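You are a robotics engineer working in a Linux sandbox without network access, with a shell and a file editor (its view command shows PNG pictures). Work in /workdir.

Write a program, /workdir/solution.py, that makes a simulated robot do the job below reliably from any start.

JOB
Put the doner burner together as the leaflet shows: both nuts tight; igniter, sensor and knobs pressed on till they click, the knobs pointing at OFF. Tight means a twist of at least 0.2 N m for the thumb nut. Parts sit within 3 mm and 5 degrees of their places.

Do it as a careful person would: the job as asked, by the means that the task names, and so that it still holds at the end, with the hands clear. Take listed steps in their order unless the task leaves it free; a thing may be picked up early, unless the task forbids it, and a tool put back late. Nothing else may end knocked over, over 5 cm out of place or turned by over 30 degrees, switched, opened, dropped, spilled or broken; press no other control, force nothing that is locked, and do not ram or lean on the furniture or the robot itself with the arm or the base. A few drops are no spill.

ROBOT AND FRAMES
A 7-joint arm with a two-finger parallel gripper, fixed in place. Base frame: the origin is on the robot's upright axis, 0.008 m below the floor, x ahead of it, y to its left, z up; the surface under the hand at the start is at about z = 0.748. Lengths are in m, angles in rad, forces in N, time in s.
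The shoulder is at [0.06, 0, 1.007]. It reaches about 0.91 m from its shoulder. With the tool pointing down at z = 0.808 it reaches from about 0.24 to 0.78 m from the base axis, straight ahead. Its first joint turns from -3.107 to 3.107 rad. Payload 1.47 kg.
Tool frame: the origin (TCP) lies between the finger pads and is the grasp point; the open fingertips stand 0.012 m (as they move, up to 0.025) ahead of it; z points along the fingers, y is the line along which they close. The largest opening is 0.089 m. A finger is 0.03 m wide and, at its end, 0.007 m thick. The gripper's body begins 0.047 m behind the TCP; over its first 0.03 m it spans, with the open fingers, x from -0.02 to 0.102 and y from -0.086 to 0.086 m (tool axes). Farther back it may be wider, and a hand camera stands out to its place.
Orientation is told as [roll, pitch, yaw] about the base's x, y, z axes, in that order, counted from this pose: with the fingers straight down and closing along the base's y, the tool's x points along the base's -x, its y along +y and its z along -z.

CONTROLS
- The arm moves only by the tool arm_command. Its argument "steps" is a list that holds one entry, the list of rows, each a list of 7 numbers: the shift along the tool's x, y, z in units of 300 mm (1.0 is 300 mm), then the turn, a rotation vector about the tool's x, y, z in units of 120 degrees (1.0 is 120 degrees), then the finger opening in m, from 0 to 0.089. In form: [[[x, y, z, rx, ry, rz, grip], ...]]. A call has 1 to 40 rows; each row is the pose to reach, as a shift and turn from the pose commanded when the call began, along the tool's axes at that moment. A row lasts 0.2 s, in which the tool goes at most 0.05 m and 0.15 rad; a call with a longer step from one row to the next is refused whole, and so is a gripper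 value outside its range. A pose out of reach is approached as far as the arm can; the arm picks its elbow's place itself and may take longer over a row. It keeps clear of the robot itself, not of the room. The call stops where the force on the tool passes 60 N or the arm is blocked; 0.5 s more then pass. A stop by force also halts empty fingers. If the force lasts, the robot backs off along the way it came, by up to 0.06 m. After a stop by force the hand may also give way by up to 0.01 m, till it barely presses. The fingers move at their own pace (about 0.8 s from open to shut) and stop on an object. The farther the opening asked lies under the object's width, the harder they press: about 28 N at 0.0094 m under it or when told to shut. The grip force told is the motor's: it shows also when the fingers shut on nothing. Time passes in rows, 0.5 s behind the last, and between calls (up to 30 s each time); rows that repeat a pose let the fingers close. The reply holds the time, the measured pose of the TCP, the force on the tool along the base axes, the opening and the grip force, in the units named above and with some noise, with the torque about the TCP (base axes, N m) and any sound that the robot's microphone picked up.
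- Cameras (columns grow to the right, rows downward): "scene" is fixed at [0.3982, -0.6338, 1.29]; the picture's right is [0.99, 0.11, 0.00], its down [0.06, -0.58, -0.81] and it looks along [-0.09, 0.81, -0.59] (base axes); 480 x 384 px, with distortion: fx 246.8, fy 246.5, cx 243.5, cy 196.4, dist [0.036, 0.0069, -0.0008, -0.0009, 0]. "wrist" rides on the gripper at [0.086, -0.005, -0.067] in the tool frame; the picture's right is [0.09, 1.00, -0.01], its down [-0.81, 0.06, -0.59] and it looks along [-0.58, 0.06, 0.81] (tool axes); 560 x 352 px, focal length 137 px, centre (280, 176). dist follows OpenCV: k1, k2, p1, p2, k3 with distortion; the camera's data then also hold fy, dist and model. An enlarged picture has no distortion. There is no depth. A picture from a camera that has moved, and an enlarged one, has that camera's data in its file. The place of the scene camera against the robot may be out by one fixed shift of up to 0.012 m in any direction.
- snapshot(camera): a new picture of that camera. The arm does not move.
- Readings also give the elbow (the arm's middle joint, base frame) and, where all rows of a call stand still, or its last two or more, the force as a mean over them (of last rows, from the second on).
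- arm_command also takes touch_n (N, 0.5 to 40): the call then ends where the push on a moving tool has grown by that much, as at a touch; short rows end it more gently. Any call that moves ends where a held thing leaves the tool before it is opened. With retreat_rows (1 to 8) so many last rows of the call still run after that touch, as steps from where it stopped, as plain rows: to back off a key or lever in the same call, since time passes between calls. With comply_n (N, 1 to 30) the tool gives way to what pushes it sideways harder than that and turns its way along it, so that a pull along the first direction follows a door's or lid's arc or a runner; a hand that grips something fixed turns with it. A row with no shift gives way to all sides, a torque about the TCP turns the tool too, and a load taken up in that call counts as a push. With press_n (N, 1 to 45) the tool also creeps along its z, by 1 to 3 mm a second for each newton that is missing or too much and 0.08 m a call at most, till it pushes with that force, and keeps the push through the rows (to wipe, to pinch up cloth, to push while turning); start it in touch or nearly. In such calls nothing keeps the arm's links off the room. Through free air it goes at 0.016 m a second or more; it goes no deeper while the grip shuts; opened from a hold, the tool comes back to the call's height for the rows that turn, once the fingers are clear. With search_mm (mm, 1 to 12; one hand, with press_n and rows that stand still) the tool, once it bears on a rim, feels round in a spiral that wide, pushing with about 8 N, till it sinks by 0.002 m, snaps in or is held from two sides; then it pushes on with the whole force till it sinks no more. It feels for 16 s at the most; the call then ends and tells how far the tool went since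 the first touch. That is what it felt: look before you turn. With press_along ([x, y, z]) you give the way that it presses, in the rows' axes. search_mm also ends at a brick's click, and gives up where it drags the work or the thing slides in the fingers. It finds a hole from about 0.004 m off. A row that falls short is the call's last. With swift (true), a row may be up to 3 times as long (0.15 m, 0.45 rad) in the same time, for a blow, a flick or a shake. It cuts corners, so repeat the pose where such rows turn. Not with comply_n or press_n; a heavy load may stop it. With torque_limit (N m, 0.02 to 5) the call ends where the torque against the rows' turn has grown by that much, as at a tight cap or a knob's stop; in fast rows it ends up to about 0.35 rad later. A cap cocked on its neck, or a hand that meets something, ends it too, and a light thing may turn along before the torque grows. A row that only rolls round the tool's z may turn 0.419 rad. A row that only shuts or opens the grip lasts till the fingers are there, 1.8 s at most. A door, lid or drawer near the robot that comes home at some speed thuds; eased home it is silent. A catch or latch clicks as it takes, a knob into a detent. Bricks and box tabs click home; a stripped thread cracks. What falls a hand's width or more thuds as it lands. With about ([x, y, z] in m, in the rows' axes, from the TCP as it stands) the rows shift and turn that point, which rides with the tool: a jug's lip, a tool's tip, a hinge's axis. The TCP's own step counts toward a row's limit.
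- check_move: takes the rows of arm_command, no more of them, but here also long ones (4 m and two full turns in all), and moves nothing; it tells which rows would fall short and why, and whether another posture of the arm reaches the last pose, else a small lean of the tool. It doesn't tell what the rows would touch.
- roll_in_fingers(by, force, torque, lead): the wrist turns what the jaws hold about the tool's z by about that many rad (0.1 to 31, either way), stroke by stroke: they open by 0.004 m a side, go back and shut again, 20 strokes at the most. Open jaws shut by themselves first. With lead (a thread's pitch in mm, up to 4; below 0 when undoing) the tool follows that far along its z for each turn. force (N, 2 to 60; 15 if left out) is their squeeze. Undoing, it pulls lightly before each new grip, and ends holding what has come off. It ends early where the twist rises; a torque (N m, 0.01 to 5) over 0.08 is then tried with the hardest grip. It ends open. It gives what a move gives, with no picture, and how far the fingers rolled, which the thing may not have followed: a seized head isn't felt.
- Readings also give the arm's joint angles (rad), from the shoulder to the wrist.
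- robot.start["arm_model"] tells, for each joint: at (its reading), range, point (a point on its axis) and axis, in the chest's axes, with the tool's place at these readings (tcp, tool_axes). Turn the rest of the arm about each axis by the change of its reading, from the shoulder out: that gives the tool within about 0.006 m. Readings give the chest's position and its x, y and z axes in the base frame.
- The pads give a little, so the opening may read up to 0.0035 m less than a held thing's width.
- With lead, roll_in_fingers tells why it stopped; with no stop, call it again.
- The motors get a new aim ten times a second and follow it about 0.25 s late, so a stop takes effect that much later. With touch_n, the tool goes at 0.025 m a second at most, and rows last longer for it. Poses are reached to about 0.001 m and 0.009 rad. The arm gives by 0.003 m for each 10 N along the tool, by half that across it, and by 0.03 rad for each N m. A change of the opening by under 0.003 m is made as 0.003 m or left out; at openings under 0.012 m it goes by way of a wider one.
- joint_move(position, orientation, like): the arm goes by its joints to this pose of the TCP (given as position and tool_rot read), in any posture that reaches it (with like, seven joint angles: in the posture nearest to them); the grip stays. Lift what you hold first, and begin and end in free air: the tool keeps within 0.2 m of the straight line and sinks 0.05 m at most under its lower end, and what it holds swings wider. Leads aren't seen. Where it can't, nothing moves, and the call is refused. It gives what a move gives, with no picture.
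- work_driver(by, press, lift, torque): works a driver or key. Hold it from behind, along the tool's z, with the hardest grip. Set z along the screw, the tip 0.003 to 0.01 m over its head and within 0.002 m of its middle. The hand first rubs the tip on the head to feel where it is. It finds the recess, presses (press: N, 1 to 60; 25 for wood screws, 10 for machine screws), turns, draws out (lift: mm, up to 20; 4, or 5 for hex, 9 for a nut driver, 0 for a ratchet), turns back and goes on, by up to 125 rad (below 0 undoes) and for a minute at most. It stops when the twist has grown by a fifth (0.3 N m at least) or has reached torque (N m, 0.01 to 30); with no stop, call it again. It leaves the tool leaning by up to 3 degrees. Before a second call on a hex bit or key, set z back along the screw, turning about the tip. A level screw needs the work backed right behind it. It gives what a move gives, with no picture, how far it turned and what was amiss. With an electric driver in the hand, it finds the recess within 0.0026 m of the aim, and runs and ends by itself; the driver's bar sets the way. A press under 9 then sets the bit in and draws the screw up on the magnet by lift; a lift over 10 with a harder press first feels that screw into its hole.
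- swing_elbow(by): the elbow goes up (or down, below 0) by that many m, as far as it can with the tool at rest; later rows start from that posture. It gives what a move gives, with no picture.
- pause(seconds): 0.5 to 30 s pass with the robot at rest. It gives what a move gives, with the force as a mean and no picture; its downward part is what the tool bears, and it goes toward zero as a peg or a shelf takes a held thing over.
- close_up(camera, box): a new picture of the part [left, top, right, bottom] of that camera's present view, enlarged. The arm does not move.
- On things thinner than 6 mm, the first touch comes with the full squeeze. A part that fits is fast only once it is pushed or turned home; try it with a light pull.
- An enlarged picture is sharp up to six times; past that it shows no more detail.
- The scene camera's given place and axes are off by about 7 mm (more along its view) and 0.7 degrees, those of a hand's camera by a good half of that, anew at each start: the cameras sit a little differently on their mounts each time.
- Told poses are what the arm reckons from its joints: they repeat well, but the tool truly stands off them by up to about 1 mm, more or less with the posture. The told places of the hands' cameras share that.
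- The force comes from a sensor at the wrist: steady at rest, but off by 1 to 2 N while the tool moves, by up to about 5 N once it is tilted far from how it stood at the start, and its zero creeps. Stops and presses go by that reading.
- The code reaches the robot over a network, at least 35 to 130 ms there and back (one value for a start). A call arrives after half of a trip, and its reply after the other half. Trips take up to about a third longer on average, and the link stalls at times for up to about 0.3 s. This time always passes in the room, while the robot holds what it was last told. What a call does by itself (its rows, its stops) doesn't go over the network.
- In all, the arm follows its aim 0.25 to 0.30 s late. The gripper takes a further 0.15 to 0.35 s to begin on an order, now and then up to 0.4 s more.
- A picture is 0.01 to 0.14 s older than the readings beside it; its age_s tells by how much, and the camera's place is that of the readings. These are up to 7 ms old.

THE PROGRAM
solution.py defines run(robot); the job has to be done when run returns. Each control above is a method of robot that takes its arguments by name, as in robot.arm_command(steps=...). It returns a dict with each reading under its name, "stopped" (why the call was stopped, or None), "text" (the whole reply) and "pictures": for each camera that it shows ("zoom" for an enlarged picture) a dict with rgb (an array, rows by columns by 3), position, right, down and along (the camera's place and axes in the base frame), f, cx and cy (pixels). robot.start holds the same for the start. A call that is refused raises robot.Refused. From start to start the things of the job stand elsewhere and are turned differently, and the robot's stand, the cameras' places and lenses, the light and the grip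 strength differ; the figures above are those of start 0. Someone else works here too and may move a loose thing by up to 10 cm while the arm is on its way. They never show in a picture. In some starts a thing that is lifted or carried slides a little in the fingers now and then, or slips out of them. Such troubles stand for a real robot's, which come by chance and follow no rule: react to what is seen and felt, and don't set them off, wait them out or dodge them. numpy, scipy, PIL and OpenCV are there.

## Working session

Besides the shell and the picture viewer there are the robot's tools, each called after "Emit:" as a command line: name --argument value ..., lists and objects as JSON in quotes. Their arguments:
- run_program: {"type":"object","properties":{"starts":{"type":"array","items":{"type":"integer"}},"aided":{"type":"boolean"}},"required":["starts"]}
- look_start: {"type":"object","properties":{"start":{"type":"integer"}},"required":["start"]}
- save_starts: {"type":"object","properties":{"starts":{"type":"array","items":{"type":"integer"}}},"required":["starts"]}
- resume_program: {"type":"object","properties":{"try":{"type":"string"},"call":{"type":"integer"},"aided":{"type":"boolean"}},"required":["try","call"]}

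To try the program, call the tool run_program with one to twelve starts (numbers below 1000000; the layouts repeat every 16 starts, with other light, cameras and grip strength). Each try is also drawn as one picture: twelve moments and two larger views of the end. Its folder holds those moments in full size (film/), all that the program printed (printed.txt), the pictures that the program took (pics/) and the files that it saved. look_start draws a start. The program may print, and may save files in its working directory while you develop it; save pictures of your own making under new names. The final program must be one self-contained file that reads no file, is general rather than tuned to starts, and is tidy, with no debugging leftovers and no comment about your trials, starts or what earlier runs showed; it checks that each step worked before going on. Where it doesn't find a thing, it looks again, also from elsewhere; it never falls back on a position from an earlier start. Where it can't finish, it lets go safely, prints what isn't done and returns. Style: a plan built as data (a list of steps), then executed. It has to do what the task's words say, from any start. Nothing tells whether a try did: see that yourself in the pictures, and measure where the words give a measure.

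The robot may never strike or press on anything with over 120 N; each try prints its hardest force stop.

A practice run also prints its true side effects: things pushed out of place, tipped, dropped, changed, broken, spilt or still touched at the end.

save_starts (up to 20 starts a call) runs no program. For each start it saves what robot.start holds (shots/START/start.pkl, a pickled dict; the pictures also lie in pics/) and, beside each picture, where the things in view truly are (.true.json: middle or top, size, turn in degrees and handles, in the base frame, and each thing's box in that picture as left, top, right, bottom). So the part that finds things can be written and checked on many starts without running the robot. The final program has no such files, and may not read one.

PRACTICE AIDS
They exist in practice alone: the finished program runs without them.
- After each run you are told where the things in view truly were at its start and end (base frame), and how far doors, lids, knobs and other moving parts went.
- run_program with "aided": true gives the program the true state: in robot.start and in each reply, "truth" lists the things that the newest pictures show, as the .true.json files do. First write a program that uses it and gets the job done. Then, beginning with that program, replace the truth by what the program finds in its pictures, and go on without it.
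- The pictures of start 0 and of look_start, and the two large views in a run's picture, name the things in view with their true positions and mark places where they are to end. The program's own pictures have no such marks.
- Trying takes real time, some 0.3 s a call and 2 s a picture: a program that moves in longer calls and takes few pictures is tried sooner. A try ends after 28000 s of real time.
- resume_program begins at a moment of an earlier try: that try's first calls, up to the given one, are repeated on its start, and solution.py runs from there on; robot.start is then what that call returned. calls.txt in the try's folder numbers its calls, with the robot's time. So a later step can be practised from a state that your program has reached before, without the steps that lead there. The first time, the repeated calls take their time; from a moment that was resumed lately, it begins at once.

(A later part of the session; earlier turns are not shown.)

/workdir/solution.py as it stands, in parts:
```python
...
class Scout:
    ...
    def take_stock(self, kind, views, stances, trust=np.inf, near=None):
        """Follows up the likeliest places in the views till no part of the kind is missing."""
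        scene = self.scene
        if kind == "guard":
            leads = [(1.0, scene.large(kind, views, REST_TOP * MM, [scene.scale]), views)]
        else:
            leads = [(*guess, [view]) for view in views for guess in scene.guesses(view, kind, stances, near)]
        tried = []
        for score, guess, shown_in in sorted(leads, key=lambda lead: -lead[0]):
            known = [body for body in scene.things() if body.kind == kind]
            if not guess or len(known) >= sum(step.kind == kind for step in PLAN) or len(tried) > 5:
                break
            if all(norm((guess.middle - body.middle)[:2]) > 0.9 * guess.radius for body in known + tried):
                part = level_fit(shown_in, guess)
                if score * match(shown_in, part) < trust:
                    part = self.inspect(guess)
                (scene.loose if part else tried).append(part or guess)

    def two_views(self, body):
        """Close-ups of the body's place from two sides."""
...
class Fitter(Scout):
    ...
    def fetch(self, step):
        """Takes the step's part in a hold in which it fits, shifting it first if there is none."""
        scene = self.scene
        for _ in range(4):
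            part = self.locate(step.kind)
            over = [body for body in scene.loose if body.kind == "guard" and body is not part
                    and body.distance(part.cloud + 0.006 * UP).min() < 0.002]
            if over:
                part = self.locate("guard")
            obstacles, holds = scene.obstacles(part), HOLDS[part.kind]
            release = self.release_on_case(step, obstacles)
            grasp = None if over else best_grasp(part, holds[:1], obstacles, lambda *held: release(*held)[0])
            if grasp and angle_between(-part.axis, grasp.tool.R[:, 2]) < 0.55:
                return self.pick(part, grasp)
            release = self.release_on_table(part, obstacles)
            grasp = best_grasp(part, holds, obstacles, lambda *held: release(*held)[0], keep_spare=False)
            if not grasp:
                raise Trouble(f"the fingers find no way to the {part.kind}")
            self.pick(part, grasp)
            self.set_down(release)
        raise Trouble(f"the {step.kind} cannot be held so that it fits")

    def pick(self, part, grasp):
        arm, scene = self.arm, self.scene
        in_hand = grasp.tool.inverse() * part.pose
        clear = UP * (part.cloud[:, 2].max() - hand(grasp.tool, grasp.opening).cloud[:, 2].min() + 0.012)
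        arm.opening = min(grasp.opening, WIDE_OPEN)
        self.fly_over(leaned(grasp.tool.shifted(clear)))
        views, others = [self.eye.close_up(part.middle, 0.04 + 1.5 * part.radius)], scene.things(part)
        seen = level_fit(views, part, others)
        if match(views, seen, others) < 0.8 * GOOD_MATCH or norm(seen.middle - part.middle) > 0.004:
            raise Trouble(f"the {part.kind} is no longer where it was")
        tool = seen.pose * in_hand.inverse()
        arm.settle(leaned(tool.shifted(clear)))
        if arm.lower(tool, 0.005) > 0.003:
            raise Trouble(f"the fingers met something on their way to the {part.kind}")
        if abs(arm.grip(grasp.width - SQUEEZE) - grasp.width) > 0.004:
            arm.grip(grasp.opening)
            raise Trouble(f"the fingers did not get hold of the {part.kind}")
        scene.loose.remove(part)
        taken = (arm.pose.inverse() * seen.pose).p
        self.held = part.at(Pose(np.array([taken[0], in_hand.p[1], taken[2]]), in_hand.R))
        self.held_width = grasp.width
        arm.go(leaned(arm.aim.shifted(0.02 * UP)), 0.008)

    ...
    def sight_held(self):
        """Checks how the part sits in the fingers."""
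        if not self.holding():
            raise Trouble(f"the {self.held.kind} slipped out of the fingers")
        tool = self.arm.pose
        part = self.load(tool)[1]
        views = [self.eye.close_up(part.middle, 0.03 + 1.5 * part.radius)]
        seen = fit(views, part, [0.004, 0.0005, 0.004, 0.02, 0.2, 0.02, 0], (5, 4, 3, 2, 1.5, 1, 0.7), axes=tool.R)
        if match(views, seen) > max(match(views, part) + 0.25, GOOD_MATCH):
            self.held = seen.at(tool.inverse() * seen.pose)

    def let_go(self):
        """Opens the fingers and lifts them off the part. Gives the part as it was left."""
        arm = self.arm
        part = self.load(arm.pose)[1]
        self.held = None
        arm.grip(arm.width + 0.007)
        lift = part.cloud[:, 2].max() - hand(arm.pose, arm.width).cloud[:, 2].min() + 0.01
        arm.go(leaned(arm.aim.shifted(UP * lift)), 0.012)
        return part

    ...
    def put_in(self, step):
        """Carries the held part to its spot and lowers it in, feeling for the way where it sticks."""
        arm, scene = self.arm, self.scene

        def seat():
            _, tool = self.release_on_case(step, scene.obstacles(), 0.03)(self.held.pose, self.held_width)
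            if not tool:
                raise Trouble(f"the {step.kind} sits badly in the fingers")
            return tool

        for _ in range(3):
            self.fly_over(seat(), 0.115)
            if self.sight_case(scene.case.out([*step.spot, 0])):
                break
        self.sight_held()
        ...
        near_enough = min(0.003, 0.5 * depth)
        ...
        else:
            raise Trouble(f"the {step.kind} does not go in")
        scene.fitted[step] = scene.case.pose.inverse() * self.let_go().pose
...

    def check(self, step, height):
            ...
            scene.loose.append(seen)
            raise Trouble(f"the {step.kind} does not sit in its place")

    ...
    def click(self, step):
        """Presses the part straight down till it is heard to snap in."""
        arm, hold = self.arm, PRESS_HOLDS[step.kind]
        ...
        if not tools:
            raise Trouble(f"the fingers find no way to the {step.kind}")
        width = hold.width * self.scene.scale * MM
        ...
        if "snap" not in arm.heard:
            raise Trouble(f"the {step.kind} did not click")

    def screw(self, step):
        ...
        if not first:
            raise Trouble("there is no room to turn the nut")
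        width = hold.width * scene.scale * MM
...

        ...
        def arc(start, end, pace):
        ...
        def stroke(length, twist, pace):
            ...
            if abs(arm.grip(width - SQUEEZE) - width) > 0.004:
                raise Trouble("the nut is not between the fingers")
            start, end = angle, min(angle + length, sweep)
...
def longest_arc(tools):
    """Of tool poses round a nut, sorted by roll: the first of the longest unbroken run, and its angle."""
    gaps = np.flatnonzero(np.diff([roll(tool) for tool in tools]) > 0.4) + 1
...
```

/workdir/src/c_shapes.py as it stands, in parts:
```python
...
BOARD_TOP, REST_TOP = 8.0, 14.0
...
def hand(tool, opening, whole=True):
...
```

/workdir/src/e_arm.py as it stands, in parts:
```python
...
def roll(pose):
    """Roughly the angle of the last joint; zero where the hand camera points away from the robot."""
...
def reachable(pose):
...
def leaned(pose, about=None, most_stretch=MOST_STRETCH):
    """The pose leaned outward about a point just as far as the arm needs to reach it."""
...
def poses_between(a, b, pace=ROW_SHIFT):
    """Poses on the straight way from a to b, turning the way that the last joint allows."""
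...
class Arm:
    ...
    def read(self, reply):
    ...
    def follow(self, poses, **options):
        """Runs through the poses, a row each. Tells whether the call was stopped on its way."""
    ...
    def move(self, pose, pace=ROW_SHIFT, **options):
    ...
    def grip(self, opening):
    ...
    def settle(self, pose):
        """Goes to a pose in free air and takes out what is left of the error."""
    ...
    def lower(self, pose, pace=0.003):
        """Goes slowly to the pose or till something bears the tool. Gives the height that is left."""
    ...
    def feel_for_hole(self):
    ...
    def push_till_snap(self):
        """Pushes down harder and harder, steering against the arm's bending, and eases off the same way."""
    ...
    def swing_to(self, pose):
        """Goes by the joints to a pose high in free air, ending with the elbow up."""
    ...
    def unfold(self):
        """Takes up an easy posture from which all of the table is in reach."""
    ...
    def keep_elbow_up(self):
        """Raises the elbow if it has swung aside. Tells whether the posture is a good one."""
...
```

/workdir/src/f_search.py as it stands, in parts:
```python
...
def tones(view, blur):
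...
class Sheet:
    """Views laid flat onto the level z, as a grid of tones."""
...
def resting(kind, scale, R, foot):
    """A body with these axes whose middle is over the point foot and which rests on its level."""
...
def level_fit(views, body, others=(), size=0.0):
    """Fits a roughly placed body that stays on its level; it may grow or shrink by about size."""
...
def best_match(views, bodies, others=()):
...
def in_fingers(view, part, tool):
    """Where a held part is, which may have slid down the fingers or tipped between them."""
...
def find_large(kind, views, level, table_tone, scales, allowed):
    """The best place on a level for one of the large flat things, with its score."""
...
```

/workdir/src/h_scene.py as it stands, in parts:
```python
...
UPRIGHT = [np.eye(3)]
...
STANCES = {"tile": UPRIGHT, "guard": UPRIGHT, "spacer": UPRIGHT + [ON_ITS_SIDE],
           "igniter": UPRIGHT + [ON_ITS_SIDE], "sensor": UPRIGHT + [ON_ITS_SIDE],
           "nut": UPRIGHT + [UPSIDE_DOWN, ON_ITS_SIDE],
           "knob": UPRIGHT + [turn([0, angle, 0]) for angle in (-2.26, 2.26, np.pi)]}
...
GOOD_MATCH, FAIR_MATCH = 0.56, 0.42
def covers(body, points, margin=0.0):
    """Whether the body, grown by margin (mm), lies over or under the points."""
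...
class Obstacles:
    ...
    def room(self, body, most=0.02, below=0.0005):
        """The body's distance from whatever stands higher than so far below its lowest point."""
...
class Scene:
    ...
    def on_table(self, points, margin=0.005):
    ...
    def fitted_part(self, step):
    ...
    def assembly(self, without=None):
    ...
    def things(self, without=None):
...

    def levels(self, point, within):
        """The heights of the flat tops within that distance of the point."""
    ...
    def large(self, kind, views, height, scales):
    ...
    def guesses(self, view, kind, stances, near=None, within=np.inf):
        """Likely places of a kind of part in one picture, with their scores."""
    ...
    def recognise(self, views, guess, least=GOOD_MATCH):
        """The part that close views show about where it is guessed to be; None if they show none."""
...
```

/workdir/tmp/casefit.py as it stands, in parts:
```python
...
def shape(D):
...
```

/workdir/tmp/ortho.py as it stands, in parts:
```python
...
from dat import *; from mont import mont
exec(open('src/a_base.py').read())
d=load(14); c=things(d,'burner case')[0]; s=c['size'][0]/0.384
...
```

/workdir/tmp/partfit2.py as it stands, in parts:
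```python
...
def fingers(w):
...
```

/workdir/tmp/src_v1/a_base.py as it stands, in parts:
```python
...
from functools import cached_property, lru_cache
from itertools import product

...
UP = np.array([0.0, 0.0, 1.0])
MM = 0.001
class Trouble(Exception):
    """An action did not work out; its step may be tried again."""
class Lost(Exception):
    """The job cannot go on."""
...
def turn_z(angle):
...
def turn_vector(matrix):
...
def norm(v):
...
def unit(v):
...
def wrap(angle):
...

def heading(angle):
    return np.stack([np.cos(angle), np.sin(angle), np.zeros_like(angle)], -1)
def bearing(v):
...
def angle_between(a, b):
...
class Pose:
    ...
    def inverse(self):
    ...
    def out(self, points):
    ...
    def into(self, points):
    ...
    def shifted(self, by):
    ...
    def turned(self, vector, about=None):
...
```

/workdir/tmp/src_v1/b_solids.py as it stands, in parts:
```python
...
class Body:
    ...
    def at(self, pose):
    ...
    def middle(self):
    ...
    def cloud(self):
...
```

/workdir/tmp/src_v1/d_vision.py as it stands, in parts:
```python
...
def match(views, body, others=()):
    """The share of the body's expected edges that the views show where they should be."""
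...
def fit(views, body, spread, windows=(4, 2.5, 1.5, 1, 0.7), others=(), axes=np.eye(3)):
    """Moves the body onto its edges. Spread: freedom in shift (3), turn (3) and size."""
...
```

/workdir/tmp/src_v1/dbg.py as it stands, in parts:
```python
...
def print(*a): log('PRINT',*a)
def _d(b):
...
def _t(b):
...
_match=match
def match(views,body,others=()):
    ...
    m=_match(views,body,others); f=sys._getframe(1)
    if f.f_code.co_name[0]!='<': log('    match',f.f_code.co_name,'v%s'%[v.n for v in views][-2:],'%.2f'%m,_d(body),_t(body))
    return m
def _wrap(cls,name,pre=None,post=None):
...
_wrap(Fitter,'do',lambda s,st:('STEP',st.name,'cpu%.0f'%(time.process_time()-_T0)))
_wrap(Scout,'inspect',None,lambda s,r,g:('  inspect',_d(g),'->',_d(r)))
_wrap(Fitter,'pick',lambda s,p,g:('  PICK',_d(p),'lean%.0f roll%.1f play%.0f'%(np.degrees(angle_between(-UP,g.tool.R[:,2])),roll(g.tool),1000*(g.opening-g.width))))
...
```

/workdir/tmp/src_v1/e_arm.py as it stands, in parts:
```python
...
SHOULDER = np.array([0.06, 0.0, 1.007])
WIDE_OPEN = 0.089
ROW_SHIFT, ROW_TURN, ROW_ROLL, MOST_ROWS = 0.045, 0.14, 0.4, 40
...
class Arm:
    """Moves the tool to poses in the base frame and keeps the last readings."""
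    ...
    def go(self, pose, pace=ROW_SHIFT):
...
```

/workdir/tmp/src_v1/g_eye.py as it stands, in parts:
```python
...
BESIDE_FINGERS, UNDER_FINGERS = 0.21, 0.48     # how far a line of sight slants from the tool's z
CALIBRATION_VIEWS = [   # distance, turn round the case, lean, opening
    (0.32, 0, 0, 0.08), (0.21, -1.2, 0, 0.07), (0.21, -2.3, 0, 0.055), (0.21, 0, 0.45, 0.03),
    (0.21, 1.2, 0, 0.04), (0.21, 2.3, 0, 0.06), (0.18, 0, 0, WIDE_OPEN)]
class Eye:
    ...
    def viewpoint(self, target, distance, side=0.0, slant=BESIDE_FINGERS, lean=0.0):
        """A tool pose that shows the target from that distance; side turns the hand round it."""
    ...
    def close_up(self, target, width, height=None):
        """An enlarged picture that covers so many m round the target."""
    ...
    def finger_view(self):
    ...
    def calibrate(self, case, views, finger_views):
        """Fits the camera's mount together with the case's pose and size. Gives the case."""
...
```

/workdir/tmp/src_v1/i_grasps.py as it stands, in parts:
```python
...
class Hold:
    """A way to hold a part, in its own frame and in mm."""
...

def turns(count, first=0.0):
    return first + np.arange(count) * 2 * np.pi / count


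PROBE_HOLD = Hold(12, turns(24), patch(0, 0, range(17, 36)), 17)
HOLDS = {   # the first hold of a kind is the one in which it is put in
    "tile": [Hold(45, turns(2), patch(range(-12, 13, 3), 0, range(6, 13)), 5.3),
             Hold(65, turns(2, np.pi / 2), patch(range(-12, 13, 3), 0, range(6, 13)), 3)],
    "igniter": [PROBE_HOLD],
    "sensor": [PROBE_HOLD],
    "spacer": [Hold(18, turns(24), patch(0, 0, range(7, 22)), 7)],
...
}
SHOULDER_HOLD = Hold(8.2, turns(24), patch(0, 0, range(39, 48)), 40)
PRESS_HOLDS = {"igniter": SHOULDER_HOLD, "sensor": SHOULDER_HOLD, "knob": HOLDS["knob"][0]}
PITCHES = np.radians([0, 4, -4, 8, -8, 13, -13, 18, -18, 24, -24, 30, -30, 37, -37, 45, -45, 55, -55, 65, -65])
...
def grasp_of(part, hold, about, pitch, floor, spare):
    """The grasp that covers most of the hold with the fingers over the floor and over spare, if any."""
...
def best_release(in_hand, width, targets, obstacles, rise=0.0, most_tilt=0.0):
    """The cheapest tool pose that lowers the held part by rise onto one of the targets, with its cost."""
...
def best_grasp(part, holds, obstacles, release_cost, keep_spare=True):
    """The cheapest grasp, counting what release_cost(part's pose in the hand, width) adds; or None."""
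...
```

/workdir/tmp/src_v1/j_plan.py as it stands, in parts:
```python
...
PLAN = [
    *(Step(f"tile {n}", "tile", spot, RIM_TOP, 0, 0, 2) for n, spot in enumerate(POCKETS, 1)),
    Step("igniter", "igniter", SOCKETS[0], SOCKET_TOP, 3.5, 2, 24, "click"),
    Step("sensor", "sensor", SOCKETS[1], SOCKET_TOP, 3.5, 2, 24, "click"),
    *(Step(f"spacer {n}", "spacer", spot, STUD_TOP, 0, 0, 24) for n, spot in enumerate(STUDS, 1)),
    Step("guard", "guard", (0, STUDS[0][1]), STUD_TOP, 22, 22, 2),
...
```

```bash
cd /workdir && cat > src/k_looking.py <<'EOF'


# ---------------------------------------------------------------- getting about and looking

ROUGH_TABLE_Z = 0.742
SURVEY_RINGS = [(0.33, 1.25, 4), (0.55, 1.2, 5), (0.78, 1.1, 6)]    # distance, half the sweep, pictures
OVER_TABLE, OVER_CASE, OVER_ALL = 0.075, 0.115, 0.3                 # heights to travel at


class Scout:
    """Moves the hand clear of things and keeps the scene up to date."""

    def __init__(self, robot):
        self.arm = Arm(robot)
        self.eye = Eye(self.arm)
        self.scene = None
        self.held = None    # the part in the fingers, in the tool's frame

    def carried(self, tool):
        """What the fingers hold with the tool at this pose: one part or none."""
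        return [self.held.at(tool * self.held.pose)] if self.held else []

    def load(self, tool):
        return [hand(tool, max(self.arm.width, self.arm.opening)), *self.carried(tool)]

    def raised(self, tool, height):
        lowest = min(body.cloud[:, 2].min() for body in self.load(tool))
        return leaned(tool.shifted(UP * max(0, self.scene.table_z + height - lowest)))

    def free_way(self, goal, least_height):
        """The poses over the tool and over the goal between which nothing is in the way."""
        obstacles = self.scene.obstacles()
        for height in np.arange(least_height, OVER_ALL + 0.02, 0.02):
            start, end = self.raised(self.arm.aim, height), self.raised(goal, height)
            if all(obstacles.room(body, below=0.012) > 0.012
                   for tool in poses_between(start, end, 0.02) for body in self.load(tool)):
                break
        return start, end

    def fly_over(self, goal, least_height=OVER_TABLE):
        """Rises and goes over the goal; if the arm ends in a bad posture, it unfolds and comes again."""
        arm = self.arm
        for unfolded in (False, True):
            start, end = self.free_way(goal, least_height)
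            if norm(start.p - arm.aim.p) > 0.003:
                arm.go(start, 0.025)
            arm.go(end, 0.035 if self.held else ROW_SHIFT)
            if (arm.keep_elbow_up() or unfolded) and norm(arm.pose.p - end.p) < 0.01:
                return
            arm.go(self.raised(arm.aim, OVER_ALL), 0.035)
            arm.unfold()
        raise Trouble("the arm does not get there")

    def travel(self, goal):
        self.fly_over(goal)
        if norm(goal.p - self.arm.aim.p) > MM:
            self.arm.go(goal, 0.03)

    def sweep(self, side):
        """Pictures of the whole table within reach."""
        views = []
        for n, (distance, half, count) in enumerate(SURVEY_RINGS):
            for angle in np.linspace(half, -half, count) * (-1) ** n + 0.3 * side:
                target = np.append((SHOULDER + distance * heading(angle))[:2], ROUGH_TABLE_Z)
                tool = self.eye.viewpoint(target, 0.4, side)
                if self.scene and not views:
                    self.arm.go(self.raised(self.arm.aim, OVER_ALL), 0.035)
                self.arm.swing_to(tool)
                views.append(self.eye.close_up(target, 0.49, 0.3))
        return views

    def calibrate_on(self, case):
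        """Looks at the case from all round to calibrate the camera. Gives the case, or None if it is not one."""
        arm, eye = self.arm, self.eye
        views, finger_views = [], []
        for distance, side, lean, opening in CALIBRATION_VIEWS:
            arm.opening = opening
            arm.go(eye.viewpoint(case.pose.p, distance, side, lean=lean))
            views.append(eye.close_up(case.pose.p, 0.44, 0.2))
            finger_views.append(eye.finger_view())
        case = eye.calibrate(case, views, finger_views)
        if match(views, case) > 0.5:
            return case
        eye.mount = Pose()
        arm.go(leaned(arm.aim.shifted(0.2 * UP)))
        return None

    def get_bearings(self):
        """Finds the case and takes stock of the parts."""
        self.arm.unfold()
        for side in (0.0, 0.6, -0.6):
            views = self.sweep(side)
            sheet = Sheet(views, ROUGH_TABLE_Z, 0.004)
            ahead = sheet.seen & (norm(sheet.points[..., :2] - [0.55, 0]) < 0.35)
            table_tone = np.median(sheet.tones[ahead], 0) * [0, 1, 1]
            score, case = find_large("case", views, ROUGH_TABLE_Z, table_tone, [0.97, 1.03],
                                     lambda points: norm((points - SHOULDER)[..., :2]) < 0.85)
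            case = self.calibrate_on(case) if score > 0.3 else None
            if case:
                break
        else:
            raise Lost("the burner case was not found")
        for view in views:
            view.pose = view.told * self.eye.mount
        self.scene = Scene(views, table_tone, case)
        for kind in ("guard", "tile", "knob", "spacer", "nut", "sensor", "igniter"):
            self.take_stock(kind, views, UPRIGHT, trust=0.62)

    def take_stock(self, kind, views, stances, trust=np.inf, near=None):
        """Follows up the likeliest places in the views till no part of the kind is missing."""
        scene = self.scene
        if kind == "guard":
            leads = [(1.0, scene.large(kind, views, REST_TOP * MM, [scene.scale]), views)]
        else:
            leads = [(*guess, [view]) for view in views for guess in scene.guesses(view, kind, stances, near)]
        tried = []
        for score, guess, shown_in in sorted(leads, key=lambda lead: -lead[0]):
            known = [body for body in scene.things() if body.kind == kind]
            if not guess or len(known) >= sum(step.kind == kind for step in PLAN) or len(tried) > 5:
                break
            apart = 0.45 * guess.shape.width * MM
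            if all(norm((guess.middle - body.middle)[:2]) > max(apart, 0.02) for body in known + tried):
                part = level_fit(shown_in, guess)
                scene.loose.append(part)
                if score * match(shown_in, part) < trust and not self.inspect(part):
                    tried.append(guess)

    def viewpoints(self, body):
        """Pairs of tool poses that show the body from two sides, the best pair first."""
        eye, along = self.eye, body.pose.R[:, 0]
        for further, side in product((0, 0.06, 0.15), (0, 0.8, -0.8, 1.6, -1.6)):
            if body.kind == "guard":
                across = wrap(2 * (bearing(along) - bearing(body.middle - SHOULDER)) + np.pi) / 2
                yield [eye.viewpoint(body.middle + shift * along, 0.22 + further, across + side / 3)
                       for shift in (-0.1, 0.1)]
            else:
                yield [eye.viewpoint(body.middle, 0.17 + 0.7 * body.radius + further, side + split, UNDER_FINGERS)
                       for split in (-0.8, 0.8)]

    def two_views(self, body):
        """Close-ups of the body's place from two sides."""
        obstacles = self.scene.obstacles()

        def faults(tools):
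            return sum(2 * (obstacles.room(hand(tool, WIDE_OPEN), below=0.015) <= 0.015) + (not reachable(tool))
                       for tool in tools)

        span = (0.44, 0.2) if body.kind == "guard" else (0.07 + 1.3 * body.radius,)
        views = []
        for tool in min(self.viewpoints(body), key=faults):
            self.travel(tool)
            views.append(self.eye.close_up(body.middle, *span))
        return views

    def inspect(self, guess):
        """Takes a close look at a loose part and notes where it is. Gives it, or None if it is not there."""
        views = self.two_views(guess)
        self.scene.loose.remove(guess)
        part = self.scene.recognise(views, guess)
        if part:
            self.scene.loose.append(part)
        return part

    def look_round(self, point, span):
        """A wide picture from over a point of the table."""
        point = np.append(point[:2], self.scene.table_z + 0.015)
        self.travel(self.eye.viewpoint(point, 0.38))
        return point, [self.eye.close_up(point, span, 0.3)]

    def locate(self, kind):
        """A loose part of the kind, freshly measured. What is not where it was is searched for."""
        scene = self.scene
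        for side in (0.0, 0.7, -0.7, None):
            known = [body for body in scene.loose if body.kind == kind]
            for guess in sorted(known, key=lambda body: not covers(scene.case, body.middle)):
                count = len(scene.loose)
                if not self.inspect(guess):
                    near, views = self.look_round(guess.middle, 0.45 + 2 * guess.radius)
                    self.take_stock(kind, views, STANCES[kind], near=near)
                if len(scene.loose) >= count:
                    return scene.loose[-1]
            if side is not None:
                self.take_stock(kind, self.sweep(side), STANCES[kind])
        raise Lost(f"no {kind} was found")

    def sight_case(self, step):
        """Measures the case afresh from over a step's spot. If it is far off, finds it again and says False."""
        scene = self.scene
        others = scene.assembly() + self.carried(self.arm.pose)
        views = [self.eye.close_up(scene.case.out([*step.spot, 0]), 0.3, 0.16)]
        case = fit(views, scene.case, [0.01, 0.01, 0, 0, 0, 0.03, 0], (4, 3, 2, 1.5, 1, 1), others)
        if match(views, case, others) > 0.45:
            scene.case = case
            return True
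        _, views = self.look_round(scene.case.middle, 0.7)
        others = scene.assembly() + self.carried(self.arm.pose)
        _, found = find_large("case", views, scene.table_z, scene.table_tone, [scene.scale], scene.on_table)
        fits = [level_fit(views, body, others) for body in (scene.case, found) if body]
        _, scene.case = best_match(views, fits, others)
        return False
EOF
cat > src/l_fitting.py <<'EOF'


# ---------------------------------------------------------------- handling the parts

SQUEEZE = 0.0105        # how far under a part's width the fingers are told to go: the full grip
THREAD_PITCH = 0.00125
SEATED, TIGHT = 0.17, (0.21, 0.25, 0.3, 0.34)   # twists in N m


class Handler(Scout):
    """Picks loose parts up and puts them down."""

    def __init__(self, robot):
        super().__init__(robot)
        self.held_width = 0.0
        self.taken_from = None

    def pick(self, part, grasp):
        arm, scene = self.arm, self.scene
        in_hand = grasp.tool.inverse() * part.pose
        clear = UP * (part.cloud[:, 2].max() - hand(grasp.tool, grasp.opening).cloud[:, 2].min() + 0.012)
        arm.opening = min(grasp.opening, WIDE_OPEN)
        self.fly_over(leaned(grasp.tool.shifted(clear)))
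        views, others = [self.eye.close_up(part.middle, 0.04 + 1.5 * part.radius)], scene.things(part)
        if part.kind == "guard":
            seen = fit(views, part, [0, 0.02, 0, 0, 0, 0, 0], others=others, axes=part.pose.R)
        else:
            seen = level_fit(views, part, others)
        if match(views, seen, others) < FAIR_MATCH or norm(seen.middle - part.middle) > 0.004:
            raise Trouble(f"the {part.kind} is no longer where it was")
        tool = seen.pose * in_hand.inverse()
        arm.settle(leaned(tool.shifted(clear)))
        if arm.lower(tool, 0.005) > 0.003:
            raise Trouble(f"the fingers met something on their way to the {part.kind}")
        if abs(arm.grip(grasp.width - SQUEEZE) - grasp.width) > 0.004:
            arm.grip(grasp.opening)
            raise Trouble(f"the fingers did not get hold of the {part.kind}")
        scene.loose.remove(part)
        taken = (arm.pose.inverse() * seen.pose).p
        self.held = part.at(Pose(np.array([taken[0], in_hand.p[1], taken[2]]), in_hand.R))
        self.held_width = grasp.width
        aside = scene.way_out(seen)
        self.taken_from = seen.pose.shifted(aside)
        if aside.any():
            arm.go(arm.aim.shifted(aside + MM * UP), 0.004)
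        arm.go(leaned(arm.aim.shifted(0.02 * UP)), 0.008)

    def holding(self):
        return self.held is not None and self.arm.width > self.held_width - 0.005

    def sight_held(self):
        """Checks how the part sits in the fingers."""
        if not self.holding():
            raise Trouble(f"the {self.held.kind} slipped out of the fingers")
        tool = self.arm.pose
        part, = self.carried(tool)
        view = self.eye.close_up(part.middle, 0.03 + 1.5 * part.radius)
        seen = in_fingers(view, part, tool)
        if match([view], seen) > 0.5:
            self.held = seen.at(tool.inverse() * seen.pose)

    def let_go(self):
        """Opens the fingers and lifts them off the part. Gives the part as it was left."""
        arm = self.arm
        part, = self.carried(arm.pose)
        self.held = None
        arm.grip(arm.width + 0.007)
        lift = part.cloud[:, 2].max() - hand(arm.pose, arm.width).cloud[:, 2].min() + 0.01
        arm.move(leaned(arm.aim.shifted(UP * lift)), 0.012)
        return part

    def free_places(self, part, obstacles):
        """The poses in which the part can stand on the nearest free spot in easy reach."""
        scene = self.scene
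        spots = scene.sheet.points[::5, ::5].reshape(-1, 3)
        spots = spots[(np.abs(norm((spots - SHOULDER)[:, :2]) - 0.47) < 0.13) & (norm(spots - part.middle) > 0.03)]
        for spot in spots[norm(spots - part.middle).argsort()]:
            bodies = [resting(part.kind, scene.scale, turn_z(angle), spot) for angle in turns(12)]
            if part.kind == "knob":
                bodies = [body for body in bodies if body.pose.R[:, 1] @ unit(spot - SHOULDER) > -0.3]
            if all(scene.on_table(body.cloud, 0.04).all() and obstacles.room(body, 0.04) > 0.035 for body in bodies):
                return [body.pose for body in bodies]
        return []

    def set_down(self, places):
        """Puts the held part on one of the places or, failing that, back where it came from."""
        arm, obstacles = self.arm, self.scene.obstacles()

        def landing():
            _, tool = best_release(self.held.pose, self.held_width, places, obstacles)
            return tool or leaned(self.taken_from * self.held.pose.inverse())

        self.fly_over(landing())
        self.sight_held()
        tool = landing()
        self.travel(leaned(tool.shifted(0.02 * UP)))
        arm.lower(tool.shifted(-0.002 * UP), 0.002)
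        self.scene.loose.insert(0, self.let_go())

    def free_hand(self):
        """Gets the hand empty and clear of things after a mishap."""
        arm, scene = self.arm, self.scene
        if self.held and not self.holding():
            dropped, = self.carried(arm.pose)
            self.held = None
            foot = np.append(dropped.middle[:2], max(scene.levels(dropped.middle, 0)))
            scene.loose.insert(0, resting(dropped.kind, scene.scale, dropped.pose.R, foot))
        if not self.held and arm.opening < arm.width - 0.002:
            arm.grip(arm.width + 0.007)
        arm.move(self.raised(arm.aim, OVER_CASE), 0.012)
        if self.held:
            part, = self.carried(arm.pose)
            self.set_down([] if part.kind == "guard" else self.free_places(part, scene.obstacles()))


class Fitter(Handler):
    """Carries out the steps of the plan."""

    def targets(self, step, height):
        case = self.scene.case
        return [Pose(case.out([*step.spot, height]), case.pose.R @ turn_z(angle)) for angle in turns(step.ways)]

    def seating(self, step, in_hand, width, obstacles, slack=0.0):
        """The cost and the tool pose for putting a part so held into its place."""
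        rise = (step.mouth - step.rest + 6) * MM
        most_tilt = slack + 0.11 * (step.kind in ("tile", "guard"))
        return best_release(in_hand, width, self.targets(step, step.rest), obstacles, rise, most_tilt)

    def fetch(self, step):
        """Takes the step's part in a hold in which it fits, shifting it first if there is none."""
        holds = HOLDS[step.kind]
        for _ in range(4):
            part = self.locate(step.kind)
            obstacles = self.scene.obstacles(part)
            grasp = best_grasp(part, holds[:1], obstacles, lambda *held: self.seating(step, *held, obstacles)[0])
            most_slant = 0.55 if step.kind == "tile" else 1.0
            if grasp and angle_between(-part.axis, grasp.tool.R[:, 2]) < most_slant:
                return self.pick(part, grasp)
            places = self.free_places(part, obstacles)
            grasp = best_grasp(part, holds, obstacles, lambda *held: best_release(*held, places, obstacles)[0], False)
            if not grasp:
                raise Trouble(f"the fingers find no way to the {step.kind}")
            self.pick(part, grasp)
            self.set_down(places)
        raise Trouble(f"the {step.kind} cannot be held so that it fits")

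    def hover(self, step, tool_of):
        """Goes over the step's spot and measures the case there; tool_of() gives the pose that is aimed at."""
        for _ in range(3):
            self.fly_over(tool_of(), OVER_CASE)
            if self.sight_case(step):
                return
        raise Trouble("the case cannot be made out")

    def put_in(self, step):
        """Carries the held part to its spot and lowers it in. If it sticks, looks again, then feels for the way."""
        arm, scene = self.arm, self.scene
        depth = (step.mouth - step.rest) * scene.scale * MM
        far_enough = max(0.0022, 0.4 * depth)

        def seat():
            _, tool = self.seating(step, self.held.pose, self.held_width, scene.obstacles(), 0.03)
            if not tool:
                raise Trouble(f"the {step.kind} sits badly in the fingers")
            return tool

        for attempt in range(3):
            self.hover(step, seat)
            self.sight_held()
            tool = seat()
            arm.settle(tool.shifted(UP * (depth + 0.006)))
            left = arm.lower(tool)
            if left > far_enough and attempt:
                arm.feel_for_hole()
                left = arm.lower(arm.aim.shifted(UP * min(tool.p[2] - arm.aim.p[2], 0))) + min(arm.aim.p[2] - tool.p[2], 0)
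            if not self.holding():
                raise Trouble(f"the {step.kind} slipped out of the fingers")
            if left < far_enough:
                left_at = self.let_go().pose
                place = min(self.targets(step, step.rest), key=lambda pose: angle_off(pose, left_at))
                scene.fitted[step] = scene.case.pose.inverse() * place
                return
        raise Trouble(f"the {step.kind} does not go in")

    def check(self, step):
        """Looks whether the part sits at its spot and gives its height in mm. If not, it counts as loose again."""
        scene = self.scene
        views = self.two_views(scene.fitted_part(step))
        self.sight_case(step)
        guess, place = scene.fitted_part(step), scene.fitted.pop(step)
        seen = scene.recognise(views, guess, FAIR_MATCH)
        if seen:
            *spot, height = scene.case.into(seen.pose.p)
            askew = min(angle_off(pose, seen.pose) for pose in self.targets(step, height))
            limits = (2.6, 2.5, 0.06) if step.kind == "tile" else (6, 4.5, 0.3)
            if np.all(np.less((norm(np.subtract(spot, step.spot)), height - step.rest, askew), limits)):
                scene.fitted[step] = place
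                return height
        scene.loose.insert(0, seen or guess)
        raise Trouble(f"the {step.kind} does not sit in its place")

    def grips_in_place(self, step, hold, height):
        """For each pitch that leaves room, the tool poses round the fitted part, sorted by their roll."""
        obstacles = self.scene.obstacles(step)
        part = self.scene.part(step.kind, self.targets(step, height)[0])
        sunk = UP * (step.home - height) * MM
        for pitch in PITCHES[:15]:
            grasps = [grasp_of(part, hold, about, pitch, -np.inf, hold.spare) for about in hold.turns]
            tools = [g.tool for g in grasps if g and reachable(g.tool)
                     and obstacles.room(hand(g.tool.shifted(sunk), g.width + 0.01)) > 0.003]
            if tools:
                yield sorted(tools, key=roll)

    def reach_in(self, step, tool, opening):
        """Brings the open fingers down round a part on the case."""
        arm, scene = self.arm, self.scene
        arm.opening, on_case = opening, scene.case.pose.inverse() * tool
        self.hover(step, lambda: scene.case.pose * on_case)
        tool = scene.case.pose * on_case
        arm.settle(leaned(tool.shifted(0.02 * UP)))
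        if arm.lower(tool, 0.004) > 0.003:
            raise Trouble(f"the fingers met something on their way to the {step.kind}")

    def back_out(self, opening):
        self.arm.grip(opening)
        self.arm.go(leaned(self.arm.aim.shifted(0.03 * UP)), 0.012)

    def click(self, step, height):
        """Presses the part straight down till it is heard to snap in."""
        arm, hold = self.arm, PRESS_HOLDS[step.kind]
        if "snap" in arm.heard:
            return
        tools = next(self.grips_in_place(step, hold, height), None)
        if not tools:
            raise Trouble(f"the fingers find no way to the {step.kind}")
        width = hold.width * self.scene.scale * MM
        self.reach_in(step, min(tools, key=strain), width + 0.012)
        arm.grip(width - SQUEEZE)
        arm.push_till_snap()
        self.back_out(width + 0.01)
        if "snap" not in arm.heard:
            raise Trouble(f"the {step.kind} did not click")

    def screw(self, step, height):
        """Runs the nut down stroke by stroke and tightens it."""
        scene, hold = self.scene, HOLDS["nut"][0]
        arcs = (longest_arc(tools) for tools in self.grips_in_place(step, hold, height))
        first, sweep = next((arc for arc in arcs if arc[1] > 1.0), (None, 0))
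        if not first:
            raise Trouble("there is no room to turn the nut")
        width, travel = np.array([hold.width, height - step.home]) * scene.scale * MM
        self.reach_in(step, first, width + 0.01)
        strokes = Strokes(self.arm, scene.case.out([*step.spot, 0]), sweep, width, travel)
        most_turn = 2 * np.pi * (travel + 0.005) / THREAD_PITCH
        for _ in range(80):
            if strokes.turn(sweep, SEATED, 0.13) or strokes.turned > most_turn:
                break
        borne = list(takewhile(lambda twist: any([strokes.turn(0.6, twist, 0.03) for _ in range(2)]), TIGHT))
        self.back_out(width + 0.008)
        if not borne or self.check(step) > step.home + 3.5:
            raise Trouble("the nut is not tight yet")

    def do(self, step):
        if step not in self.scene.fitted:
            self.fetch(step)
            self.arm.heard = ""
            self.put_in(step)
            self.check(step)
            height = step.rest
        else:
            height = np.clip(self.check(step), step.home, step.rest)
        if step.finish:
            getattr(self, step.finish)(step, height)


class Strokes:
    """Turns a nut with the fingers, which start round it and may swing by sweep about the stud."""

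    def __init__(self, arm, stud, sweep, width, travel):
        self.arm, self.stud, self.sweep, self.width, self.travel = arm, stud, sweep, width, travel
        self.first = arm.aim
        self.angle = self.turned = 0.0

    def tool_at(self, angle, turned):
        sunk = min(turned * THREAD_PITCH / (2 * np.pi), self.travel)
        return self.first.turned(-UP * angle, self.stud).shifted(-UP * sunk)

    def turn(self, length, twist, pace):
        """Makes one stroke. Tells whether the nut bore the twist, which ends it."""
        arm = self.arm
        start = 0.0 if self.angle + min(length, 0.5) > self.sweep else self.angle
        arm.follow([self.tool_at(a, self.turned) for a in steps_to(self.angle, start, ROW_TURN)])
        unloaded = arm.torque[2]
        if abs(arm.grip(self.width - SQUEEZE) - self.width) > 0.004:
            raise Trouble("the nut is not between the fingers")
        angles = steps_to(start, min(start + length, self.sweep), pace)
        stopped = arm.follow([self.tool_at(a, self.turned + a - start) for a in angles],
                             torque_limit=max(twist + unloaded - arm.torque[2], 0.03))
        borne = stopped and "torque" in str(arm.reply["stopped"])
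        self.angle = start + (0.3 - turn_vector(arm.pose.R @ self.tool_at(start, 0).R.T)[2]) % (2 * np.pi) - 0.3
        self.turned += self.angle - start
        arm.grip(self.width + 0.008)
        return borne


def steps_to(start, end, pace):
    return np.linspace(start, end, int(abs(end - start) / pace) + 2)[1:]


def longest_arc(tools):
    """Of tool poses round a nut, sorted by roll: the first of the longest unbroken run, and its angle."""
    gaps = np.flatnonzero(np.diff([roll(tool) for tool in tools]) > 0.4) + 1
    run = max(np.split(np.arange(len(tools)), gaps), key=len)
    run = run[max(0, (len(run) - 17) // 2):][:17]
    return tools[run[0]], (len(run) - 1) * np.pi / 12
EOF
cat > src/m_run.py <<'EOF'


# ---------------------------------------------------------------- the job

def carry_out(fitter, step):
    for _ in range(6):
        try:
            return fitter.do(step)
        except Trouble as trouble:
            print(f"{step.name}: {trouble}")
            recover(fitter)
    raise Lost(f"the {step.name} failed time and again")


def recover(fitter):
    for _ in range(3):
        try:
            return fitter.free_hand()
        except Trouble as trouble:
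            print(f"freeing the hand: {trouble}")
    fitter.arm.lower(fitter.arm.aim.shifted(-OVER_ALL * UP))
    fitter.arm.grip(fitter.arm.width + 0.007)


def run(robot):
    fitter, left = Fitter(robot), list(PLAN)
    try:
        fitter.get_bearings()
        while left:
            carry_out(fitter, left[0])
            left.pop(0)
    except (Trouble, Lost, robot.Refused) as reason:
        print(f"Stopped: {reason}. Not done: {', '.join(step.name for step in left)}.")
EOF
grep -h "stopped" runs/016_start*/log.txt | sed 's/.*\(stopped in row\) [0-9]*/\1/; s/.*\(stopped:\)/\1/' | cut -c1-150 | sed 's/[0-9.]\+/N/g' | sort | uniq -c | sort -rn | head; grep -h -m3 -B1 -A1 "torque" runs/016_start0/log.txt | cut -c1-330
```

```text
    132 stopped in row: the torque grew by the amount asked
     84 stopped in row: TOUCH
     18 stopped in row: it sank and bears again, or is held from two sides
      9 stopped in row: the arm was blocked
      3 stopped in row: the held thing left the tool
  t741.3 grip<stroke [0.6985 0.2321 0.8462] y-0.65 l0.00 q3 0.04 q7 -2.13 F [-0.2 -0.5 -0. ] T [-0.01  0.04  0.  ] w26.4 28
  t746.9 stroke<screw [0.6992 0.2317 0.8456] y2.64 l0.00 q3 -0.46 q7 0.67 F [ 0.1 -0.5 -0.1] T [ 0.05 -0.04 -0.12] w26.4 28 stopped in row 25: the torque grew by the amount asked
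  t748.4 grip<stroke [0.6991 0.2317 0.8455] y2.65 l0.00 q3 -0.45 q7 0.67 F [ 0.  -0.1 -0.2] T [ 0.02 -0.03  0.  ] w34.4 0
--
  t750.6 grip<stroke [0.6993 0.2318 0.847 ] y2.65 l0.01 q3 -0.45 q7 0.67 F [ 0.3 -0.1  0.2] T [ 0.13 -0.01 -0.05] w26.4 28
  t756.9 stroke<screw [0.6988 0.2323 0.8467] y2.20 l0.00 q3 -0.51 q7 1.09 F [-0.4 -0.2  0.9] T [0.   0.13 0.03] w26.0 27 stopped in row 17: the torque grew by the amount asked
  t758.4 grip<stroke [0.6988 0.2323 0.8467] y2.21 l0.00 q3 -0.51 q7 1.09 F [ 0.4 -0.3  0.1] T [ 0.05  0.05 -0.01] w34.0 0
--
  t760.8 grip<stroke [0.6988 0.2323 0.8467] y2.21 l0.00 q3 -0.51 q7 1.09 F [ 0.3 -0.4  0.2] T [-0.02  0.14  0.05] w26.0 25
  t761.7 stroke<screw [0.6988 0.2323 0.8467] y2.20 l0.00 q3 -0.51 q7 1.09 F [ 0.1 -0.6  0.2] T [ 0.08  0.02 -0.04] w26.0 25 stopped in row 2: the torque grew by the amount asked
  t763.2 grip<stroke [0.6988 0.2323 0.8466] y2.20 l0.00 q3 -0.51 q7 1.09 F [ 0.1 -0.6  0.1] T [ 0.09 -0.01 -0.01] w34.0 0
```

```bash
cd /workdir && grep -l "left the tool" runs/016_start*/log.txt; for d in $(grep -l "left the tool" runs/016_start*/log.txt); do sed 's/  */ /g' $d | grep -B4 -A4 "left the tool" | cut -c1-230; done; grep -h -m1 "torque grew" runs/016_start0/calls.txt | cut -c1-400
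```

```text
runs/016_start4/log.txt
runs/016_start8/log.txt
 t459.7 press<click [0.6723 0.0838 0.851 ] y-3.10 l0.02 q3 0.03 q7 0.10 F [-0.9 -0.7 14.8] T [-0.06 0.1 0. ] w9.4 2
 t462.3 press<click [0.6721 0.0837 0.8507] y-3.10 l0.02 q3 0.03 q7 0.11 F [-0.8 -0.4 26.3] T [-0.03 0.08 0. ] w9.7 3
 t464.9 press<click [0.6716 0.0835 0.8507] y-3.10 l0.03 q3 0.03 q7 0.10 F [-0.2 -0.3 35.3] T [ 0.01 0.03 -0.01] w10.1 4
 t468.1 press<click [0.6683 0.084 0.851 ] y-3.10 l0.05 q3 0.03 q7 0.10 F [-1.1 0.1 43.7] T [-0.06 0.07 -0.02] w6.6 3 heard: snap stops so far: 1 stopped in row 10: the arm was blocked
 t470.0 press<ease [0.6682 0.0838 0.8515] y-3.10 l0.05 q3 0.03 q7 0.10 F [-0.3 0.2 1.3] T [-0.05 0.03 -0.01] w8.6 0 stops so far: 1 stopped in row 7: the held thing left the tool
 t471.4 grip<click [0.6682 0.0838 0.8515] y-3.10 l0.05 q3 0.03 q7 0.10 F [0.3 0.2 0.3] T [-0.04 0.04 -0.01] w16.4 0 stops so far: 1
 t472.6 go<click [0.6677 0.0837 0.882 ] y-3.10 l0.05 q3 0.03 q7 0.10 F [0.4 0.1 0.7] T [-0.03 0.08 0. ] w16.4 0 stops so far: 1
 t474.4 go<fly_over [0.676 0.0868 0.9165] y2.48 l0.00 q3 -0.09 q7 0.77 F [0.5 0.1 0.8] T [-0.02 0.08 0. ] w16.4 0 stops so far: 1
 t477.5 go<fly_over [0.6664 0.0905 0.9161] y-2.20 l0.00 q3 0.18 q7 -0.73 F [0.2 0.2 0. ] T [-0.06 0.05 0. ] w16.4 0 stops so far: 1
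 t438.7 grip<click [0.6933 0.2671 0.8575] y-2.85 l0.00 q3 0.06 q7 0.13 F [-0.5 -0.4 0.2] T [ 0.07 -0.05 0. ] w8.7 0
 t441.3 press<click [0.6964 0.2687 0.8536] y-2.86 l0.02 q3 0.06 q7 0.13 F [-1.4 -0.9 13.9] T [ 0.05 -0.04 0.01] w9.6 15
 t443.9 press<click [0.6961 0.2686 0.8535] y-2.86 l0.03 q3 0.06 q7 0.13 F [-2. -1.1 26.4] T [ 0.04 -0.05 0. ] w9.6 15
 t446.5 press<click [0.6937 0.2675 0.8531] y-2.86 l0.04 q3 0.06 q7 0.13 F [-2. -0.9 35.4] T [ 0.01 -0.02 0. ] w9.6 16 heard: snap
 t448.4 press<ease [0.6923 0.2641 0.8548] y-2.86 l0.01 q3 0.06 q7 0.13 F [ 5.1 1.8 15.1] T [ 0.3 -0.05 0. ] w13.3 2 stopped in row 7: the held thing left the tool
 t451.0 press<ease [0.6923 0.2649 0.8556] y-2.86 l0.01 q3 0.06 q7 0.13 F [-0.7 -0.2 1. ] T [ 0.06 -0.09 0. ] w7.1 0
 t452.4 grip<click [0.692 0.265 0.8551] y-2.86 l0.01 q3 0.06 q7 0.13 F [-0.6 -0.6 0.4] T [ 0.08 -0.06 0. ] w16.1 0
 t453.6 go<click [0.6917 0.2651 0.8842] y-2.86 l0.01 q3 0.06 q7 0.13 F [-0.2 -0.5 -0.2] T [ 0.06 -0.03 -0.01] w16.1 0
 t455.2 go<fly_over [0.685 0.2681 0.9156] y2.74 l0.01 q3 -0.05 q7 0.79 F [-0.4 -0.5 -0.4] T [ 0.08 -0.07 0. ] w16.1 0
--
 t497.0 lower<reach_in [0.732 0.138 0.858] y-2.85 l0.00 q3 0.04 q7 -0.07 F [-0.5 0. 0.1] T [ 0.01 -0.06 0. ] w18.0 0
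 t498.4 grip<click [0.732 0.138 0.8581] y-2.85 l0.00 q3 0.04 q7 -0.07 F [-0.3 -0.3 0.1] T [ 0.03 -0.04 0. ] w8.4 0
 t500.9 press<click [0.7344 0.1391 0.8536] y-2.85 l0.02 q3 0.04 q7 -0.07 F [-1.9 -0.2 13.7] T [0.05 0. 0. ] w9.6 15
 t503.5 press<click [0.7319 0.1384 0.853 ] y-2.85 l0.03 q3 0.04 q7 -0.07 F [-3.2 -0.9 26.4] T [0.04 0.02 0.01] w9.6 16 heard: snap
 t505.5 press<ease [0.7293 0.1376 0.8525] y-2.85 l0.01 q3 0.04 q7 -0.07 F [3.6 0.3 9.3] T [ 0.05 -0.09 0. ] w11.2 5 stopped in row 8: the held thing left the tool
 t508.1 press<ease [0.7297 0.1377 0.8553] y-2.85 l0.00 q3 0.04 q7 -0.07 F [ 0.2 -0.5 2.7] T [ 0.03 -0.03 -0.01] w4.7 6
 t509.5 grip<click [0.7291 0.1374 0.8543] y-2.85 l0.00 q3 0.04 q7 -0.07 F [-0.4 -0.4 0.7] T [ 0.05 -0.04 -0.01] w16.1 0
 t510.7 go<click [0.7289 0.1372 0.8846] y-2.85 l0.00 q3 0.04 q7 -0.07 F [-0.5 -0.4 -0.2] T [ 0.07 -0.08 -0.01] w16.1 0
 t512.7 go<fly_over [0.7235 0.1403 0.9148] y2.54 l0.00 q3 -0.11 q7 0.77 F [ 0. -0.7 -0.3] T [ 0.1 -0.01 -0.01] w16.1 0
```

```bash
cd /workdir && python3 - <<'EOF'
def sub(fn,old,new,cnt=1):
    t=open('src/'+fn).read(); assert t.count(old)>=1,(fn,old); open('src/'+fn,'w').write(t.replace(old,new,cnt))
sub('a_base.py','from itertools import product','from itertools import product, takewhile')
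open('src/a_base.py','a').write('''

def angle_off(a, b):
    """The angle by which two poses are turned against each other."""
    return norm(turn_vector(a.R @ b.R.T))
''')
sub('k_looking.py','''            apart = 0.45 * guess.shape.width * MM
            if all(norm((guess.middle - body.middle)[:2]) > max(apart, 0.02) for body in known + tried):
                part = level_fit(shown_in, guess)
                scene.loose.append(part)
                if score * match(shown_in, part) < trust and not self.inspect(part):
                    tried.append(guess)
''','''            if all(norm((guess.middle - body.middle)[:2]) > 0.9 * guess.radius for body in known + tried):
                part = level_fit(shown_in, guess)
                sure = score * match(shown_in, part) > trust
                scene.loose.append(part if sure else guess)
                if not sure and not self.inspect(guess):
                    tried.append(guess)
''')
sub('k_looking.py','''                tool = self.eye.viewpoint(target, 0.4, side)
                if self.scene and not views:
                    self.arm.go(self.raised(self.arm.aim, OVER_ALL), 0.035)
                self.arm.swing_to(tool)
''','''                self.arm.swing_to(self.eye.viewpoint(target, 0.4, side))
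''')
sub('k_looking.py','''            if side is not None:
''','''            if side is not None:
                self.rise(OVER_ALL)
''')
sub('k_looking.py','''            arm.go(self.raised(arm.aim, OVER_ALL), 0.035)
''','''            self.rise(OVER_ALL)
''')
sub('k_looking.py','''    def free_way(self''','''    def rise(self, height):
        self.arm.move(self.raised(self.arm.aim, height), 0.015)

    def free_way(self''')
sub('l_fitting.py','''        arm.move(self.raised(arm.aim, OVER_CASE), 0.012)
''','''        self.rise(OVER_CASE)
''')
sub('l_fitting.py','''                left = arm.lower(arm.aim.shifted(UP * min(tool.p[2] - arm.aim.p[2], 0))) + min(arm.aim.p[2] - tool.p[2], 0)
''','''                left = arm.lower(tool.shifted((arm.aim.p - tool.p) * [1, 1, 0]))
''')
sub('l_fitting.py','''                raise Trouble(f"the {step.kind} sits badly in the fingers")
            return tool
''','''                raise Trouble(f"the {step.kind} sits badly in the fingers")
            lowest = self.carried(tool)[0].cloud[:, 2].min()
            return tool.shifted(UP * max(scene.case.out([0, 0, step.rest])[2] - lowest, 0))
''')
sub('l_fitting.py','''        tool = landing()
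        self.travel(leaned(tool.shifted(0.02 * UP)))
        arm.lower(tool.shifted(-0.002 * UP), 0.002)
        self.scene.loose.insert(0, self.let_go())
''','''        self.travel(landing().shifted(0.015 * UP))
        self.lay_down(0.018)

    def lay_down(self, depth):
        """Lowers the held part till it is borne, by that depth at most, and leaves it there."""
        self.arm.lower(self.arm.aim.shifted(-depth * UP), 0.002)
        self.scene.loose.insert(0, self.let_go())
''')
sub('l_fitting.py','''        arm, obstacles = self.arm, self.scene.obstacles()

        def landing():
            _, tool = best_release(self.held.pose, self.held_width, places, obstacles)''','''        obstacles = self.scene.obstacles()

        def landing():
            _, tool = best_release(self.held.pose, self.held_width, places, obstacles)''')
sub('l_fitting.py','''            self.put_in(step)
            self.check(step)
            height = step.rest
        else:
            height = np.clip(self.check(step), step.home, step.rest)
''','''            self.put_in(step)
        height = max(self.check(step), step.home)
''')
sub('i_grasps.py','SHOULDER_HOLD = Hold(8.2,','SHOULDER_HOLD = Hold(4,')
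sub('h_scene.py','''    def levels(self''','''    def way_out(self, part):
        """The shortest level shift after which no other loose part hangs over this one."""
        points = np.vstack([np.zeros((0, 3))] + [body.cloud for body in self.loose])
        roof = points[points[:, 2] > part.cloud[:, 2].max() - 0.002]
        shifts = (distance * heading(angle) for distance in np.arange(0, 0.04, 0.004) for angle in turns(16))
        return next((shift for shift in shifts if not covers(part, roof - shift, 4).any()), np.zeros(3))

    def levels(self''')
t=open('src/i_grasps.py').read()
d='''def turns(count, first=0.0):
    return first + np.arange(count) * 2 * np.pi / count


'''
open('src/i_grasps.py','w').write(t.replace(d,''))
sub('a_base.py','def heading(',d+'def heading(')
EOF
cat > src/m_run.py <<'EOF'


# ---------------------------------------------------------------- the job

def recover(fitter):
    for _ in range(3):
        try:
            return fitter.free_hand()
        except Trouble as trouble:
            print(f"freeing the hand: {trouble}")
    if fitter.held:
        fitter.lay_down(OVER_ALL)


def carry_out(fitter, step):
    for _ in range(6):
        try:
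            return fitter.do(step)
        except (Trouble, fitter.arm.robot.Refused) as trouble:
            print(f"{step.name}: {trouble}")
            recover(fitter)
    raise Lost(f"{step.name} failed time and again")


def run(robot):
    fitter, left = Fitter(robot), list(PLAN)
    try:
        fitter.get_bearings()
        while left:
            carry_out(fitter, left[0])
            left.pop(0)
    except (Trouble, Lost, robot.Refused) as reason:
        print(f"Stopped: {reason}. Not done: {', '.join(step.name for step in left)}.")
EOF
python3 - <<'EOF'
t=open('/workdir/src/dbg.py').read()
t=t.replace("_wrap(Scout,'inspect',None,lambda s,r,g:('  inspect',_d(g),'->',_d(r)))",
"""_wrap(Scene,'recognise',None,lambda s,r,V,g,*a:('  RECOG','check' if a else 'inspect','v%s'%[v.n for v in V],_d(g),'->',_d(r),r and '%.2f'%_match(V,r,[b for b in s.things() if b is not s.board]),r and _t(r)))
_wrap(Fitter,'check',None,lambda s,r,st:('  CHECKED',st.name,'%.1f'%r))
_wrap(Strokes,'turn',None,lambda s,r,l,tw,p:('  TWIST' if tw>0.2 else '  stroke',tw,r,'%.1f'%s.turned))""")
t=t.replace("if f.f_code.co_name[0]!='<': log","if f.f_code.co_name[0]!='<' and f.f_code.co_name not in('merit','recognise'): log")
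open('/workdir/src/dbg.py','w').write(t)
t=open('/workdir/sm').read()
t=t.replace('''awk '{printf "%s%s%s ", $2, substr($3,2,1), substr($4,1,1)} END {print ""}\'''','''awk '{printf "%s", substr($3,1,1)} END {print ""}\'''')
open('/workdir/sm','w').write(t)
EOF
cat sm; python3 build.py dbg; cp -r src tmp/src_v2
```

```text
#!/bin/sh
# summary of a run number
for d in /workdir/runs/$1_start*; do echo "== $d $(grep -c STEP $d/log.txt) steps"; grep -E "PRINT|CRASH|SETDOWN|Error|line [0-9]+" $d/log.txt | cut -c1-220; grep TWIST $d/log.txt | awk '{printf "%s", substr($3,1,1)} END {print ""}'; done
1877 lines
```

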